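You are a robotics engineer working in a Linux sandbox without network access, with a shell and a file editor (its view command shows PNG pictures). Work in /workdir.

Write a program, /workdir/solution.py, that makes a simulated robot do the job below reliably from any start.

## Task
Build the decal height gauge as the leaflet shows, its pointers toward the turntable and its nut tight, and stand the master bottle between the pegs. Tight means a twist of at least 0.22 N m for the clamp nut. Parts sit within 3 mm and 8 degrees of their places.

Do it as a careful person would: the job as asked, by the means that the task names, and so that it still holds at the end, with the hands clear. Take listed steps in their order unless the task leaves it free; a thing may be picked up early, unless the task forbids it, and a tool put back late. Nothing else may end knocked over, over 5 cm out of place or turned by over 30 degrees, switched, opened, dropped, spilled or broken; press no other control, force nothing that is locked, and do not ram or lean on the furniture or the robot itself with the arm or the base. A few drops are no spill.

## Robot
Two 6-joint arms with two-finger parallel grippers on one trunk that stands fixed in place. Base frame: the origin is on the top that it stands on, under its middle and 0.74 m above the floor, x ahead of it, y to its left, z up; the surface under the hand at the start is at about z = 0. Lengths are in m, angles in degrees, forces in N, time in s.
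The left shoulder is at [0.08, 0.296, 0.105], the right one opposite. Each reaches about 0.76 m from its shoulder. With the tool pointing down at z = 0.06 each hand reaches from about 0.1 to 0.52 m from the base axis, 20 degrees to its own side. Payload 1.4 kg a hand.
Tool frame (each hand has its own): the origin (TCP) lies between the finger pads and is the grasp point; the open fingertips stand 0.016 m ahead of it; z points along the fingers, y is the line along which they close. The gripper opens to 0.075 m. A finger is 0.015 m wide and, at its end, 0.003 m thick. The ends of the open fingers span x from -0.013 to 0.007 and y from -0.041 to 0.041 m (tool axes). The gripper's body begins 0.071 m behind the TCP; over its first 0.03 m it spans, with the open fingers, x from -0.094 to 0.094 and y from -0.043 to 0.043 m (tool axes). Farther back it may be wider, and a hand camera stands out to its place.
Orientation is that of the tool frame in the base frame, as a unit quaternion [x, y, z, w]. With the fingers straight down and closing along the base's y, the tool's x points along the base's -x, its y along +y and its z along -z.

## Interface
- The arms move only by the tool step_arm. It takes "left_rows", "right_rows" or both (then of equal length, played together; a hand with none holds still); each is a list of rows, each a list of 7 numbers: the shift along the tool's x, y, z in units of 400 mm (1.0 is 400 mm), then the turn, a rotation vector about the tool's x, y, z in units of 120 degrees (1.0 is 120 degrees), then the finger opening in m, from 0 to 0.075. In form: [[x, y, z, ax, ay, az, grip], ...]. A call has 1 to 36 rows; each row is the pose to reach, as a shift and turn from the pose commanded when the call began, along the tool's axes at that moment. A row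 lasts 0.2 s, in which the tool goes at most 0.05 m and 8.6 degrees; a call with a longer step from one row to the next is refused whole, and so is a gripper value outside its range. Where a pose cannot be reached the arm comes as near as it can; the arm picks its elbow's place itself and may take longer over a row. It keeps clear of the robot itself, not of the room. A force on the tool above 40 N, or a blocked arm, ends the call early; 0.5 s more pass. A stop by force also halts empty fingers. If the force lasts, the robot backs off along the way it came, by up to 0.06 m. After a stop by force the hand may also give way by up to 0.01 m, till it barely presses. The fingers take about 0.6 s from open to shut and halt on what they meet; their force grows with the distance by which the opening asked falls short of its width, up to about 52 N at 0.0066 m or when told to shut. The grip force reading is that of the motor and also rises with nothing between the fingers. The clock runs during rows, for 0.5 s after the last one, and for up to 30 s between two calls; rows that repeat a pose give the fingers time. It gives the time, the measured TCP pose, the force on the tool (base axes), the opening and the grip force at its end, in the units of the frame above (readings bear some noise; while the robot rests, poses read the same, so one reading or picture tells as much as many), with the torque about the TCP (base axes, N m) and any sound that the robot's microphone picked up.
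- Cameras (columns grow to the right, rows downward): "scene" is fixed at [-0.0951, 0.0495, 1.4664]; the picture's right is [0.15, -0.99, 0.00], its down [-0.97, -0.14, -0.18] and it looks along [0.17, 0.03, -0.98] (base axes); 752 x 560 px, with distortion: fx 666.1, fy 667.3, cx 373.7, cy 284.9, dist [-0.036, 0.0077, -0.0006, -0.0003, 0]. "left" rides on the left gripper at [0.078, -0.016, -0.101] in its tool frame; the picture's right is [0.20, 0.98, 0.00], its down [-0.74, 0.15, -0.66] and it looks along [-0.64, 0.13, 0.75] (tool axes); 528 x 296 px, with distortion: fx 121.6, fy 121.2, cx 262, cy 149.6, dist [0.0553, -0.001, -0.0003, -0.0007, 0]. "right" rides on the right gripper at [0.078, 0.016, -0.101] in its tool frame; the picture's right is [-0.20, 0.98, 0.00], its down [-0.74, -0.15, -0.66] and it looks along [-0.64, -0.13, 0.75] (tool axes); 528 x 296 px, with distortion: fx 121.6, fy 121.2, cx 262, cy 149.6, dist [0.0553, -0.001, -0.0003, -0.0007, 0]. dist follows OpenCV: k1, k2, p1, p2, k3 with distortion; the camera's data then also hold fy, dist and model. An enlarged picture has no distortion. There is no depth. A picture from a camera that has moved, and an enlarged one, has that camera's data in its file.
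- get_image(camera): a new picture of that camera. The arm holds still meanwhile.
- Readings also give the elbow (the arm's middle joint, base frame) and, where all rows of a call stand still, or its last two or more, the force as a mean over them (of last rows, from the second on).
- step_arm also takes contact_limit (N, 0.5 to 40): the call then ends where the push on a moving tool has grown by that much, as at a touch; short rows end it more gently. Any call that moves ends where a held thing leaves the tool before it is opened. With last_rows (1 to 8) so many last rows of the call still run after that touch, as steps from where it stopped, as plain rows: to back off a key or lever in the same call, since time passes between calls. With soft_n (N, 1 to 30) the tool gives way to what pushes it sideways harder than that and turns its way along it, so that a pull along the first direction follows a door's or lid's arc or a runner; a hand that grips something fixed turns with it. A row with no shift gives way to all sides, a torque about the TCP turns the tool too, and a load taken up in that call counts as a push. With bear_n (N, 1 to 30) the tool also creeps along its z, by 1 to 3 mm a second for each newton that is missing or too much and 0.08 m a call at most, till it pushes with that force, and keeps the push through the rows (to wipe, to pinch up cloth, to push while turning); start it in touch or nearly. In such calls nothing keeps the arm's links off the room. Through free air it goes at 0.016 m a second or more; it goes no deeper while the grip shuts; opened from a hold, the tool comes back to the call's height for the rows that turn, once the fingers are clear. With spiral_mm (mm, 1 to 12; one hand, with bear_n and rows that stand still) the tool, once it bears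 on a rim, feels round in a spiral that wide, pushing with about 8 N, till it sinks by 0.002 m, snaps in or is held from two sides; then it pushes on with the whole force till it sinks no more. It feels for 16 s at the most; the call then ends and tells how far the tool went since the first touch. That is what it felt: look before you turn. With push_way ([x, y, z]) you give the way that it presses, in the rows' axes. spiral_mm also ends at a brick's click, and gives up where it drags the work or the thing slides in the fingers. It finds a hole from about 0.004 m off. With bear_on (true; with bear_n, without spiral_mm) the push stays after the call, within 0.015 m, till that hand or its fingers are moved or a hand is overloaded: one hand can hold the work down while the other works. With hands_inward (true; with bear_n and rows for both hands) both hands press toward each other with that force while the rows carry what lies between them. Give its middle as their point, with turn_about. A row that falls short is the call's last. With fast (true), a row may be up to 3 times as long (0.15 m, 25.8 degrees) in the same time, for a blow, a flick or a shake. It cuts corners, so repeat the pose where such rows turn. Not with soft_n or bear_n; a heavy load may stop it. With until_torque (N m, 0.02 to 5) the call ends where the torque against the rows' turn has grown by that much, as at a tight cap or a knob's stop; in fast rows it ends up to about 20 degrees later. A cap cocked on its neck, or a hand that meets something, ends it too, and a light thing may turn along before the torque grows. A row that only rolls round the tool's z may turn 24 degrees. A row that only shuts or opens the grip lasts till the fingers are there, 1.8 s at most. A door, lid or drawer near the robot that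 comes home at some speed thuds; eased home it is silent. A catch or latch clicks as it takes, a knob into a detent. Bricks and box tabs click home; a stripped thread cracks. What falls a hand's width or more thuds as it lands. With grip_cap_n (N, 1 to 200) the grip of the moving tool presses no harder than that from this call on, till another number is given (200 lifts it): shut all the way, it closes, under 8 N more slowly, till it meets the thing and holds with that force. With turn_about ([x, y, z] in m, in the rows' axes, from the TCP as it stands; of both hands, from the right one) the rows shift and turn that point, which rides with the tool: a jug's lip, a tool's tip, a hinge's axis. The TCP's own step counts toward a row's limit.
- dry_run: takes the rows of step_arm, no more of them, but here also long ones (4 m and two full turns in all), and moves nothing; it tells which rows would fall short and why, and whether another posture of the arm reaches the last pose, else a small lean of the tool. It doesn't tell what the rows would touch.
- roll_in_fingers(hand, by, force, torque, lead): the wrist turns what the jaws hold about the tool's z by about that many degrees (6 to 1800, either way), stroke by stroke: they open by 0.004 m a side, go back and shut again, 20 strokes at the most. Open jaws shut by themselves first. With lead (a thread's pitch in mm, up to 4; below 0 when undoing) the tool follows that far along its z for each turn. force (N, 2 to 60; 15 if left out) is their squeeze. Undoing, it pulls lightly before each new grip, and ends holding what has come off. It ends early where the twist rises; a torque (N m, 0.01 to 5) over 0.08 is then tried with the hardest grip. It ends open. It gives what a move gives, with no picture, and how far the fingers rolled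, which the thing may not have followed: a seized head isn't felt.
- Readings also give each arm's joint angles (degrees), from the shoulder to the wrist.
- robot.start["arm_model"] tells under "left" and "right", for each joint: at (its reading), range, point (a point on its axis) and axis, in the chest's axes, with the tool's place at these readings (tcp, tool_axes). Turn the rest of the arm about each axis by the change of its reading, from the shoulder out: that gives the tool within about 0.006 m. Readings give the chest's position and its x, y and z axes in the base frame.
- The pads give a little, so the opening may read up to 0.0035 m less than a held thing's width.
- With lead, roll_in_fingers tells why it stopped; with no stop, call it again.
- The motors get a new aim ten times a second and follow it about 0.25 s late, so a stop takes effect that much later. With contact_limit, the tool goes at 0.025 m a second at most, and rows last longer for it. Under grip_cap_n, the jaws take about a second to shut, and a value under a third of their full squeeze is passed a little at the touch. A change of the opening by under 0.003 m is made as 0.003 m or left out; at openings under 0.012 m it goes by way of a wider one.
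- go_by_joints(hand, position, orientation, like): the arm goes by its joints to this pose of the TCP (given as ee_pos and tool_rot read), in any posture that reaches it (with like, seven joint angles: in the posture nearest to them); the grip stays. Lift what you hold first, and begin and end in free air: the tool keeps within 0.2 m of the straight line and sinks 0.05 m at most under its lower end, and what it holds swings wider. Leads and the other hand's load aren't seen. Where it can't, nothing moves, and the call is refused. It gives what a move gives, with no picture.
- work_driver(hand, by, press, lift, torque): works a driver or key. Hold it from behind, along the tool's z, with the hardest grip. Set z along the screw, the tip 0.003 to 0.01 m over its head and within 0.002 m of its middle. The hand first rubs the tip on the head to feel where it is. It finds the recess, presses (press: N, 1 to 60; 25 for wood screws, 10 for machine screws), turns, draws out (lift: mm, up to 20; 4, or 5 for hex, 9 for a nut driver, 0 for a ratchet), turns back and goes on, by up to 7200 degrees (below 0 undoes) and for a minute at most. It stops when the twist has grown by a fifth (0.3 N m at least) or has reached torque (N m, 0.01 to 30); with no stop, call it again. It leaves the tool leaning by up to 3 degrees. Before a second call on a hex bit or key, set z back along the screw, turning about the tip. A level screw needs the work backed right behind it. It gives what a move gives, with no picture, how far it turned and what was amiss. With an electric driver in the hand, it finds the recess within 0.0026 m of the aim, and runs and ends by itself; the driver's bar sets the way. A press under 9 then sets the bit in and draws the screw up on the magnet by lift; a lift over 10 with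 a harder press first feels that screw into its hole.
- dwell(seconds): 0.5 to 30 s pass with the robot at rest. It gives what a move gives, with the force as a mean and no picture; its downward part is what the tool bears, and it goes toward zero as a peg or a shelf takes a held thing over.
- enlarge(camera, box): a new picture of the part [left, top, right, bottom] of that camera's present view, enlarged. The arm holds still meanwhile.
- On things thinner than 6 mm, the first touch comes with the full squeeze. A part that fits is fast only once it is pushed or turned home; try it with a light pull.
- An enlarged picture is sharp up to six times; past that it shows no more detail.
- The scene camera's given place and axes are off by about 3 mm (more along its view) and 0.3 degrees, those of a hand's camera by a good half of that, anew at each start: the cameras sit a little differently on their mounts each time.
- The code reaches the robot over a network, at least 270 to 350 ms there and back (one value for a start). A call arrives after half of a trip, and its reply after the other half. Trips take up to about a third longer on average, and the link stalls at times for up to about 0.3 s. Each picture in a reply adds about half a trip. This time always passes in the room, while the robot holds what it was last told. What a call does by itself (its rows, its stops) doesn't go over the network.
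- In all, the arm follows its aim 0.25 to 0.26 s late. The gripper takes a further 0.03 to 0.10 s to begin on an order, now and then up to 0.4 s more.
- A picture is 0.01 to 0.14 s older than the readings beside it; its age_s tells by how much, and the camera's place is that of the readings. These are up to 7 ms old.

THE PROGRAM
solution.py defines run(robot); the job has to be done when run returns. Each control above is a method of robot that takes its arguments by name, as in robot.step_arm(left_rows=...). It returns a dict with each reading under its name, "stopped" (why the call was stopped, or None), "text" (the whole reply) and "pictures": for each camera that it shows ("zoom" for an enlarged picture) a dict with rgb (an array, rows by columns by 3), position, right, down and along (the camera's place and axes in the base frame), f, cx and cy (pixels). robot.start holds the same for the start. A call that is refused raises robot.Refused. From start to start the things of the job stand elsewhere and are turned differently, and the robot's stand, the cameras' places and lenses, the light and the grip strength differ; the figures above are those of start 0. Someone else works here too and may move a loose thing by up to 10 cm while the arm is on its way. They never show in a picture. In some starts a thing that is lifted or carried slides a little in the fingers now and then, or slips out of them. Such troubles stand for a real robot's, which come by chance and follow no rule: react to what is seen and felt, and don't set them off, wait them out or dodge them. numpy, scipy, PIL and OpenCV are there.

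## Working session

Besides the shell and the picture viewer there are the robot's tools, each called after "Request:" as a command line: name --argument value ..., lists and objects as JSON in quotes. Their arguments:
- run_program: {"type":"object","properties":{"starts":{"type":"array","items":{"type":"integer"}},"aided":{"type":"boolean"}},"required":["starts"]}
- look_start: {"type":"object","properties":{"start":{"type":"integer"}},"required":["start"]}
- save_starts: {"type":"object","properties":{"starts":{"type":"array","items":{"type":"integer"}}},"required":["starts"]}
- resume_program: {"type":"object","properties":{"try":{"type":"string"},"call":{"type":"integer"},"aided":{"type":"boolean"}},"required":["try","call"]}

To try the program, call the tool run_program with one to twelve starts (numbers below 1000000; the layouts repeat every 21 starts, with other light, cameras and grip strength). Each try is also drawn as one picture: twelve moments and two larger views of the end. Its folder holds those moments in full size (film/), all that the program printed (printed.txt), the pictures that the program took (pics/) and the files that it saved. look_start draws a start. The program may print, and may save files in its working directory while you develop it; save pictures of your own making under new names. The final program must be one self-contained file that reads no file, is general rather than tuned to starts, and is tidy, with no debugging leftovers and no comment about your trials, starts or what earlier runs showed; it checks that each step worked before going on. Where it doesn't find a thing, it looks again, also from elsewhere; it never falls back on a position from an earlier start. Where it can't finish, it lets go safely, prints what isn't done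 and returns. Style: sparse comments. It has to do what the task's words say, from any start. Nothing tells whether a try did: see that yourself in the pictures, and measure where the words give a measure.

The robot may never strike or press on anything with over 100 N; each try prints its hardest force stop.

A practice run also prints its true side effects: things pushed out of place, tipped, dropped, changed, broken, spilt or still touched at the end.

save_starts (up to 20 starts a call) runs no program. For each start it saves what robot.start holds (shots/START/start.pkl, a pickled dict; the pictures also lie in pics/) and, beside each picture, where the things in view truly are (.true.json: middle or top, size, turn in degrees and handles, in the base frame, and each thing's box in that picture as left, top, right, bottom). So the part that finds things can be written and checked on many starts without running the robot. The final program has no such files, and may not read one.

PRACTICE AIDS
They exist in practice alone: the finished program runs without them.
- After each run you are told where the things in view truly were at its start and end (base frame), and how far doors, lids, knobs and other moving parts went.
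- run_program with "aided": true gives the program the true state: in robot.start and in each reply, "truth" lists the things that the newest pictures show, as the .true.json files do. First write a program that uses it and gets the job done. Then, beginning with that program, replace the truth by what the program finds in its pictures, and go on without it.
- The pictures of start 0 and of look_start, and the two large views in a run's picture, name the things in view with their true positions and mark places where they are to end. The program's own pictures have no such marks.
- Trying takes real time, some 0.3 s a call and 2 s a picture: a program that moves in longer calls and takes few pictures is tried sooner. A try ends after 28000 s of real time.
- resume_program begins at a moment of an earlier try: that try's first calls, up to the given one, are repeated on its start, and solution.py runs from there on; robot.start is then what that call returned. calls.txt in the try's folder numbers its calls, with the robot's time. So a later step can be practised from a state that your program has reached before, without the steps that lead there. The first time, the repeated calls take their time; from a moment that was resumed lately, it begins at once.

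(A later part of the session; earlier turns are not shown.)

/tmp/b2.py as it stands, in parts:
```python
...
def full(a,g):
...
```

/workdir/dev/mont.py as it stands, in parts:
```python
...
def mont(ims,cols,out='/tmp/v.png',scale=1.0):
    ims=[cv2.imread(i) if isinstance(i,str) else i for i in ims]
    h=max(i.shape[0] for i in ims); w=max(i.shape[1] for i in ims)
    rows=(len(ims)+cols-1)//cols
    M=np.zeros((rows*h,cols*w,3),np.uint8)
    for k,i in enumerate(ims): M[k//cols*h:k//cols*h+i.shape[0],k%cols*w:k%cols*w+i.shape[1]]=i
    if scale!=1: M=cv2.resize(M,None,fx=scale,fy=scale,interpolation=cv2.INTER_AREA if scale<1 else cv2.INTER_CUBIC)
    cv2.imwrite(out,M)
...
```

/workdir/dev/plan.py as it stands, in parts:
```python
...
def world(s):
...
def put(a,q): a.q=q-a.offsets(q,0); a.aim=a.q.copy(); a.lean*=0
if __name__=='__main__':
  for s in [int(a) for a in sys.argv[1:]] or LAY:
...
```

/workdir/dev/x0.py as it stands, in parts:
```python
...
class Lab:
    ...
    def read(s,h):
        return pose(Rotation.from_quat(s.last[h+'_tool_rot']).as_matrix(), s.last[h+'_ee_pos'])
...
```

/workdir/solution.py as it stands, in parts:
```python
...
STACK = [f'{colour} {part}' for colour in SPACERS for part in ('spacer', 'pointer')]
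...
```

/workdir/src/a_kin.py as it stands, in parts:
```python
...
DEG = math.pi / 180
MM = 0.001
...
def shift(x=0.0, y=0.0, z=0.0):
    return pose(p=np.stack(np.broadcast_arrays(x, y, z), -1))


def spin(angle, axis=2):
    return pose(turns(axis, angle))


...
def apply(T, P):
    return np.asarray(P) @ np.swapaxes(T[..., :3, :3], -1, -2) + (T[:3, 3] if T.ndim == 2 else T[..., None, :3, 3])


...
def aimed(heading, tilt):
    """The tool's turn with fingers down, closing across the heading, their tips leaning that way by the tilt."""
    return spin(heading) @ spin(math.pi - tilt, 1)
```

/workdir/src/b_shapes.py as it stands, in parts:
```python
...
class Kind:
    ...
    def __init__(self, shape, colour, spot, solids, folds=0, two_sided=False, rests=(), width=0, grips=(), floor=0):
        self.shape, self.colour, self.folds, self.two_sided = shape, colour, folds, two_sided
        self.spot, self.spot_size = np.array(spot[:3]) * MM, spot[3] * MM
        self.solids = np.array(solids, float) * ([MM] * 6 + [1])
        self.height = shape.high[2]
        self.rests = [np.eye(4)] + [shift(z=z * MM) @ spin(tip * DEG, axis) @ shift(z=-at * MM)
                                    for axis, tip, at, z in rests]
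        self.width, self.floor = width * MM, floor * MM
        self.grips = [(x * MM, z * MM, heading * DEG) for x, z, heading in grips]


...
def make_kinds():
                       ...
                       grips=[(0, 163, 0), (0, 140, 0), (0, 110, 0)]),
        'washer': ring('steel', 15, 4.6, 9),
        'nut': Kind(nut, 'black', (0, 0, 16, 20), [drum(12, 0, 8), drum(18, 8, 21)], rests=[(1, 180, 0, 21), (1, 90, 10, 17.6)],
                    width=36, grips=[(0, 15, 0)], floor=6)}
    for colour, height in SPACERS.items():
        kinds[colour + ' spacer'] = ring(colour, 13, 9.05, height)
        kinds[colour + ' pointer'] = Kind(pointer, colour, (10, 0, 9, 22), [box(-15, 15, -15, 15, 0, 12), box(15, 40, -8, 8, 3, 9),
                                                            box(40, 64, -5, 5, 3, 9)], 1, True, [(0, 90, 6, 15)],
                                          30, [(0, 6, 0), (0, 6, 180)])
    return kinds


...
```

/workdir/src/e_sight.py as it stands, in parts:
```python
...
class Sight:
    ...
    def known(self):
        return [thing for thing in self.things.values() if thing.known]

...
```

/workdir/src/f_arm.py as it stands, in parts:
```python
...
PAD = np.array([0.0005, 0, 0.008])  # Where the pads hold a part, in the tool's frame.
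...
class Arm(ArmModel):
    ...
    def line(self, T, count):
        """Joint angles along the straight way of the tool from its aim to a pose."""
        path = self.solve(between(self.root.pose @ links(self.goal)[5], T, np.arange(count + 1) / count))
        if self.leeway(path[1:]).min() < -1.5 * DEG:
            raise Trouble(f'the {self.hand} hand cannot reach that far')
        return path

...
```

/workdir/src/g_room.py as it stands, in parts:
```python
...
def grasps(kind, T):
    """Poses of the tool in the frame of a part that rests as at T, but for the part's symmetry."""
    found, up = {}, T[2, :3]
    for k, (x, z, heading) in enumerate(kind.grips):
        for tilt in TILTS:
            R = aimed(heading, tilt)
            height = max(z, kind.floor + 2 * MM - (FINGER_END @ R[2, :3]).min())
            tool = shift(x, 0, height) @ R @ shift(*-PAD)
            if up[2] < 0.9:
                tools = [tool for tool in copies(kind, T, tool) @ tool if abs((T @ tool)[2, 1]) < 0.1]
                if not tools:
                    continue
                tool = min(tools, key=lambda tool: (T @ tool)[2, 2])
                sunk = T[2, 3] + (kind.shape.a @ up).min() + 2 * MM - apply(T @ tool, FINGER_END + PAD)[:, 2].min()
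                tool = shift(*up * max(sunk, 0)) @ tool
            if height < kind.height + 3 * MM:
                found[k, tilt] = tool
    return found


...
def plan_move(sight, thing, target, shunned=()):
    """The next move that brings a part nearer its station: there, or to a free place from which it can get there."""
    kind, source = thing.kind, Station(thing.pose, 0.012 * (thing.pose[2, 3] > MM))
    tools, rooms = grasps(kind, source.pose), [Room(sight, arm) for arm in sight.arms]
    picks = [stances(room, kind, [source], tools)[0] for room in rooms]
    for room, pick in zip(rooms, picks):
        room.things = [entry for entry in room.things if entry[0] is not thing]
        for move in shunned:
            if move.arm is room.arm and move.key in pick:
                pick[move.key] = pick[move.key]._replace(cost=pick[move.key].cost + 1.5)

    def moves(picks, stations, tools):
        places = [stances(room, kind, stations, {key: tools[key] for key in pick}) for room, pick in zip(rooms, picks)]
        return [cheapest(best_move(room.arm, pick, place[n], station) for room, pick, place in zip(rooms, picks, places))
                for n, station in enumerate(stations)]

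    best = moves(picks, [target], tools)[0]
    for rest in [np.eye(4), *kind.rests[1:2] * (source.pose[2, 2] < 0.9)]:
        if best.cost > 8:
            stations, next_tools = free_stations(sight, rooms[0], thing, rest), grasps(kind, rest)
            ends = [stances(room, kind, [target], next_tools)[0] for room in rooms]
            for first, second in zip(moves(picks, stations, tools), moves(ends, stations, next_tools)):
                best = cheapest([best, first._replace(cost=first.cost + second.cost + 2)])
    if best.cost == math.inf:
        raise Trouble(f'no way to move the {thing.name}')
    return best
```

View /workdir/start0/pics/000_scene.png

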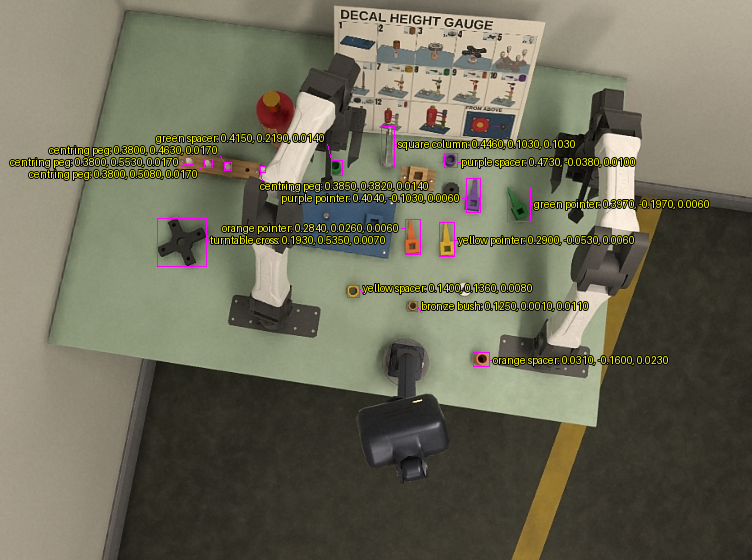

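```bash
cd /workdir; sed -i 's/\*kind.rests\[1:2\] \* (source.pose\[2, 2\] < 0.9)\]/*kind.rests[1:2] * int(source.pose[2, 2] < 0.9)]/' src/g_room.py; cd dev; export OMP_NUM_THREADS=1 OPENBLAS_NUM_THREADS=1; (timeout 550 python plan.py 0 1 2 3 4 5 6 7 8 9 > /tmp/p1.txt 2>&1 & timeout 550 python plan.py 10 11 12 13 14 36 16 38 18 19 20 > /tmp/p2.txt 2>&1; wait); cat /tmp/p1.txt /tmp/p2.txt
```

```text
0 bus:l10 bea:l10 cro:l10 peg:l10 peg:l10 peg:l10 peg:l20 col:l47 ys:l35 yp:r47 gs:l35 gp:r47 os:l35 op:r47 ps:l35 pp:r47 was:l28 nut:l35 bot 6s
1 bus:l20 bea:l10 cro:l0 peg:l20 peg:l10 peg:l10 peg:l10 col:r66 ys:l35 yp:r47c6 gs:l47 gp:r47 os:l35 op:r47 ps:l47 pp:r47 was nut:l35 bot:l47 5s
2 bus:l28 bea:l20 cro:FAIL peg:l47 peg:l47 peg:l47 peg:l47 col:r57 ys:l35 yp:l0c8:r47 gs:l47 gp:l10c7:r47 os:l35 op:r0:r47 ps:l28 pp:r-12:r47 was:l35 nut:l35 bot:l66 10s
3 bus:l47 bea:l20 cro:l42 peg:l42 peg:l42 peg:l42 peg:l42 col:l47 ys:l35 yp:r42c7 gs:l35 gp:l10c7:r47 os:l35 op:l0c6:r47 ps:l35 pp:l0:r47 was:l35 nut:l35 bot:l47 9s
4 bus:l47 bea:l10 cro:l10 peg:l47 peg:l47 peg:l47 peg:l42 col:l47 ys:l35 yp:r0c8:r47 gs:l47 gp:r-24c8:r47 os:l47 op:l0:r47 ps:l35 pp:r0:r47 was:l42 nut:l35 bot:l66 9s
5 bus:r10 bea:r20 cro:l10 peg:l-12P1P2 peg:r10 peg:r20 peg:l10 col:r57 ys:r42 yp:FAIL gs:r47 gp:FAIL os:l57 op:r-12c9:r47 ps:r47 pp:FAIL was:l47 nut:l47 bot:l42 14s
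6 bus:l20 bea:FAIL cro:FAIL peg:l47 peg:l47 peg:l47 peg:l35 col:r57 ys:l28 yp:r-12c9:r47 gs:l47 gp:r20c8:r47 os:l35 op:l0:r47 ps:l28 pp:r47 was:l47 nut:l35 bot:l57 12s
7 bus:r20 bea:r10 cro:r10 peg:l20 peg:l35 peg:r35 peg:l35 col:r35 ys:r35 yp:FAIL gs:r47 gp:FAIL os:r47 op:FAIL ps:r35 pp:FAIL was nut bot:l57 6s
8 bus:l10 bea:l0 cro:l0 peg:l0 peg:l0 peg:l10 peg:l0 col:l90:r57 ys:l35 yp:r0c8:r47 gs:l42 gp:r47 os:l42 op:r10:r47 ps:l35 pp:r0:r47 was:l35 nut:l42 bot:l28:r78 14s
9 bus:l10 bea cro:l0 peg:l10 peg:l20 peg:l10 peg:l10 col:l35 ys:l47 yp:r0c9:r47 gs:r47 gp:r10c7:r47 os:l47 op:r47 ps:l35 pp:r47 was:l28 nut:l35 bot 5s
10 bus:l47 bea:FAIL cro:l47 peg:FAIL peg:l47 peg:l47 peg:l42 col:l114:l78 ys:l28 yp:l0c8:r47 gs:l35 gp:r10c7:r47 os:l35 op:r0:r47 ps:l28 pp:l0:r47 was:l28 nut:l35 bot:l66 21s
11 bus:r35 bea:l28 cro:r10 peg:l28 peg:l35 peg:r35 peg:l28 col:FAIL ys:r47 yp:FAIL gs:r47 gp:FAIL os:r35 op:FAIL ps:r35 pp:FAIL was:r35 nut:r35 bot 7s
12 bus:r10 bea:r10 cro:r10 peg:l28 peg:l35 peg:r35 peg:l28 col:l78 ys:r35 yp:FAIL gs:r47 gp:FAIL os:r47 op:FAIL ps:r35 pp:FAIL was:r35 nut:r35 bot:r47 7s
13 bus:l0 bea:l10 cro:l10 peg:l20 peg:l20 peg:l10 peg:l20 col:l35 ys:l47 yp:r47c6 gs:l35 gp:r47 os:l47 op:r47 ps:l35 pp:r47 was:l35 nut:l35 bot:l35 8s
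14 bus:l20 bea:l42 cro:l0 peg:l20 peg:l20 peg:l20 peg:l20 col:l35 ys:l35 yp:r47c6 gs:l35 gp:r47 os:l47 op:r47 ps:r47 pp:l0c6:r47 was:l28 nut:l35 bot:l35 8s
36 bus:l10 bea:l35 cro:l0 peg:l28 peg:l20 peg:l10 peg:l28 col:l42 ys:l35 yp:l0c10:r47c7 gs:r47 gp:r47 os:l47 op:r47 ps:l47 pp:r0c7:r47 was:l35 nut:l35 bot:l35 7s
16 bus:r28 bea:l28 cro:r10 peg:l28 peg:l35 peg:r35 peg:r28 col:r35 ys:r35 yp:FAIL gs:r35 gp:FAIL os:r35 op:FAIL ps:r35 pp:FAIL was:r35 nut:r35 bot:r47 6s
38 bus:l10 bea:l10 cro:l28 peg:l20 peg:l20 peg:l10 peg:l10 col:r66 ys:l42 yp:r0c9:r47 gs:l47 gp:r47 os:l47 op:r47 ps:l35 pp:r47 was:l35 nut:l35 bot:l42 6s
18 bus:r35 bea:r10 cro:l10 peg:l10 peg:l20 peg:r20 peg:r10 col:r42 ys:r35 yp:r0c8:l47 gs:r47 gp:r10c7:l47 os:r47 op:r0:l47 ps:l47 pp:r10c7:l47 was:r35 nut bot:r35 12s
19 bus:r42 bea:l28 cro:l28 peg:l20 peg:l35 peg:r35 peg:l28 col:r57 ys:r35 yp:FAIL gs:r42 gp:FAIL os:r35 op:FAIL ps:r35 pp:FAIL was:r35 nut:r35 bot:r42 7s
20 bus bea:FAIL cro:l28 peg:l47 peg:l47 peg:l47 peg:FAIL col:l57 ys:l42 yp:r-12c8:r47 gs:r47 gp:r-12c7:r47 os:l35 op:r0c7:r47 ps:l28 pp:r-12c6:r47 was:l35 nut:l35 bot:l57 18s
```

```bash
cd /workdir; python - <<'E'
import re
s=open('src/b_shapes.py').read()
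s=s.replace("self.grips = [(x * MM, z * MM, heading * DEG) for x, z, heading in grips]","self.grips = [(ahead * MM, z * MM, heading * DEG) for ahead, z, heading in grips]")
s=s.replace("30, [(0, 6, 0), (0, 6, 180)])","30, [(0, 6, 0), (0, 6, 180), (-17, 6, 90), (-17, 6, -90)])")
open('src/b_shapes.py','w').write(s)
s=open('src/g_room.py').read()
s=s.replace("for k, (x, z, heading) in enumerate(kind.grips):","for k, (ahead, z, heading) in enumerate(kind.grips):")
s=s.replace("tool = shift(x, 0, height) @ R @ shift(*-PAD)","tool = spin(heading) @ shift(ahead, 0, height) @ aimed(0, tilt) @ shift(*-PAD)")
open('src/g_room.py','w').write(s)
E
cat > dev/top.py <<'E'
from plan import *
def topview(W,size=700):
    im=np.full((size,int(size*1.5),3),255,np.uint8); k=size/1.1
    def px(P): return np.stack([size*0.75-P[...,1]*k, size*0.72-P[...,0]*k],-1)
    B=apply(W.plate.pose,[(-0.6,-0.44,0),(0.61,-0.44,0),(0.61,0.37,0),(-0.6,0.37,0)]); cv2.polylines(im,[px(B).astype(np.int32)],True,(0,150,0),1)
    for t in W.known():
        A,B=px(apply(t.pose,t.kind.shape.a)),px(apply(t.pose,t.kind.shape.b))
        for a,b in zip(A,B): cv2.line(im,tuple(a.astype(int).tolist()),tuple(b.astype(int).tolist()),(80,80,80),1)
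        cv2.putText(im,t.name[:3] if t.name not in STACK else t.name[0]+t.name.split()[1][0],tuple((px(t.middle)+[10,0]).astype(int).tolist()),0,0.45,(0,0,200),1,cv2.LINE_AA)
    for a in W.arms: cv2.circle(im,tuple(px(a.origin[:3,3]).astype(int).tolist()),int(0.046*k),(255,0,0),1)
    cv2.circle(im,tuple(px(np.zeros(3)).astype(int).tolist()),int(0.058*k),(255,0,0),1)
    return im
if __name__=='__main__':
    mont([topview(world(int(a)),520) for a in sys.argv[1:]],2)
E
cd dev; export OMP_NUM_THREADS=1 OPENBLAS_NUM_THREADS=1; python top.py 2 6 10 20 5 11
```

```text
(no output)
```

View /tmp/v.png

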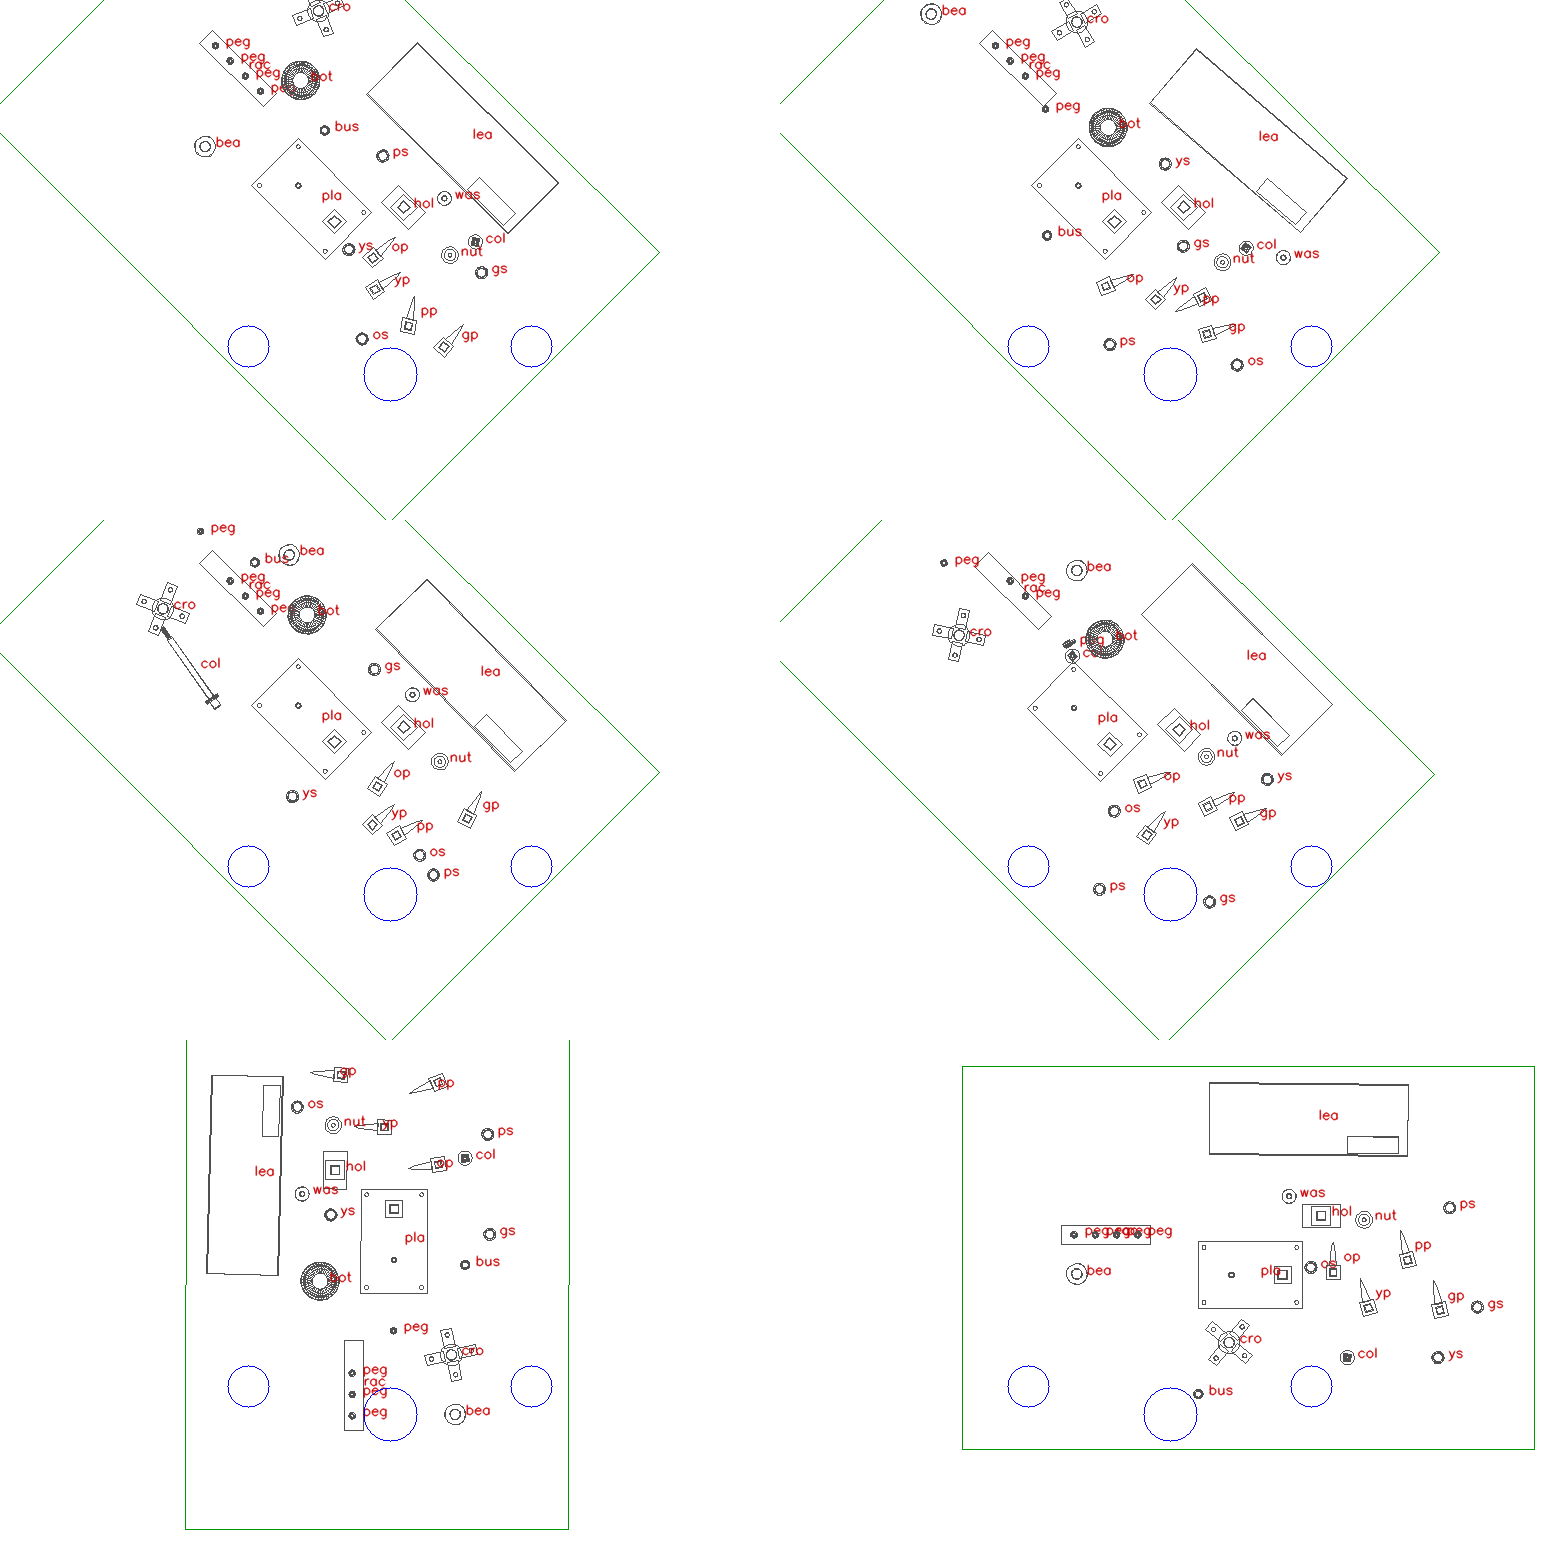

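```bash
cd /workdir/dev; export OMP_NUM_THREADS=1 OPENBLAS_NUM_THREADS=1; (timeout 550 python plan.py 0 2 5 7  > /tmp/p1.txt 2>&1 & timeout 550 python plan.py 11 12 18 19 > /tmp/p2.txt 2>&1; wait); cat /tmp/p1.txt /tmp/p2.txt; ls ../runs/007_start0/pics ../runs/008_start11/pics | head -40
```

```text
0 bus:l10 bea:l10 cro:l10 peg:l10 peg:l10 peg:l10 peg:l20 col:l47 ys:l35 yp:l42 gs:l35 gp:r47 os:l35 op:r47 ps:l35 pp:l35 was:l28 nut:l35 bot 6s
2 bus:l28 bea:l20 cro:FAIL peg:l47 peg:l47 peg:l47 peg:l47 col:r57 ys:l35 yp:l28 gs:l47 gp:l28 os:l35 op:l0:l28 ps:l28 pp:l28 was:l35 nut:l35 bot:l66 9s
5 bus:r10 bea:r20 cro:l10 peg:l-12P1P2 peg:r10 peg:r20 peg:l10 col:r57 ys:r42 yp:FAIL gs:r47 gp:FAIL os:l57 op:r28c7:r47 ps:r47 pp:r47c10:r47 was:l47 nut:l47 bot:l42 14s
7 bus:r20 bea:r10 cro:r10 peg:l20 peg:l35 peg:r35 peg:l35 col:r35 ys:r35 yp:r0c7:r35 gs:r47 gp:r35 os:r47 op:r0:r35 ps:r35 pp:r35 was nut bot:l57 7s
11 bus:r35 bea:l28 cro:r10 peg:l28 peg:l35 peg:r35 peg:l28 col:FAIL ys:r47 yp:r35 gs:r47 gp:r35 os:r35 op:r0:r35 ps:r35 pp:r35 was:r35 nut:r35 bot 5s
12 bus:r10 bea:r10 cro:r10 peg:l28 peg:l35 peg:r35 peg:l28 col:l78 ys:r35 yp:r0c7:r35 gs:r47 gp:r35 os:r47 op:r0:r35 ps:r35 pp:r20:r35 was:r35 nut:r35 bot:r47 8s
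18 bus:r35 bea:r10 cro:l10 peg:l10 peg:l20 peg:r20 peg:r10 col:r42 ys:r35 yp:r35 gs:r47 gp:r20c6:r35 os:r47 op:r0:r35 ps:l47 pp:r10:r35 was:r35 nut bot:r35 13s
19 bus:r42 bea:l28 cro:l28 peg:l20 peg:l35 peg:r35 peg:l28 col:r57 ys:r35 yp:r0c7:r35 gs:r42 gp:r35 os:r35 op:r28 ps:r35 pp:r35 was:r35 nut:r35 bot:r42 8s
../runs/007_start0/pics:
000_left.json
000_left.png
000_right.json
000_right.png
000_scene.json
000_scene.png

../runs/008_start11/pics:
000_left.json
000_left.png
000_right.json
000_right.png
000_scene.json
000_scene.png
005_zoom.json
005_zoom.png
006_zoom.json
006_zoom.png
008_zoom.json
008_zoom.png
009_zoom.json
009_zoom.png
012_zoom.json
012_zoom.png
016_zoom.json
016_zoom.png
017_zoom.json
017_zoom.png
018_zoom.json
018_zoom.png
020_zoom.json
020_zoom.png
021_zoom.json
021_zoom.png
022_zoom.json
022_zoom.png
025_zoom.json
025_zoom.png
026_zoom.json
```

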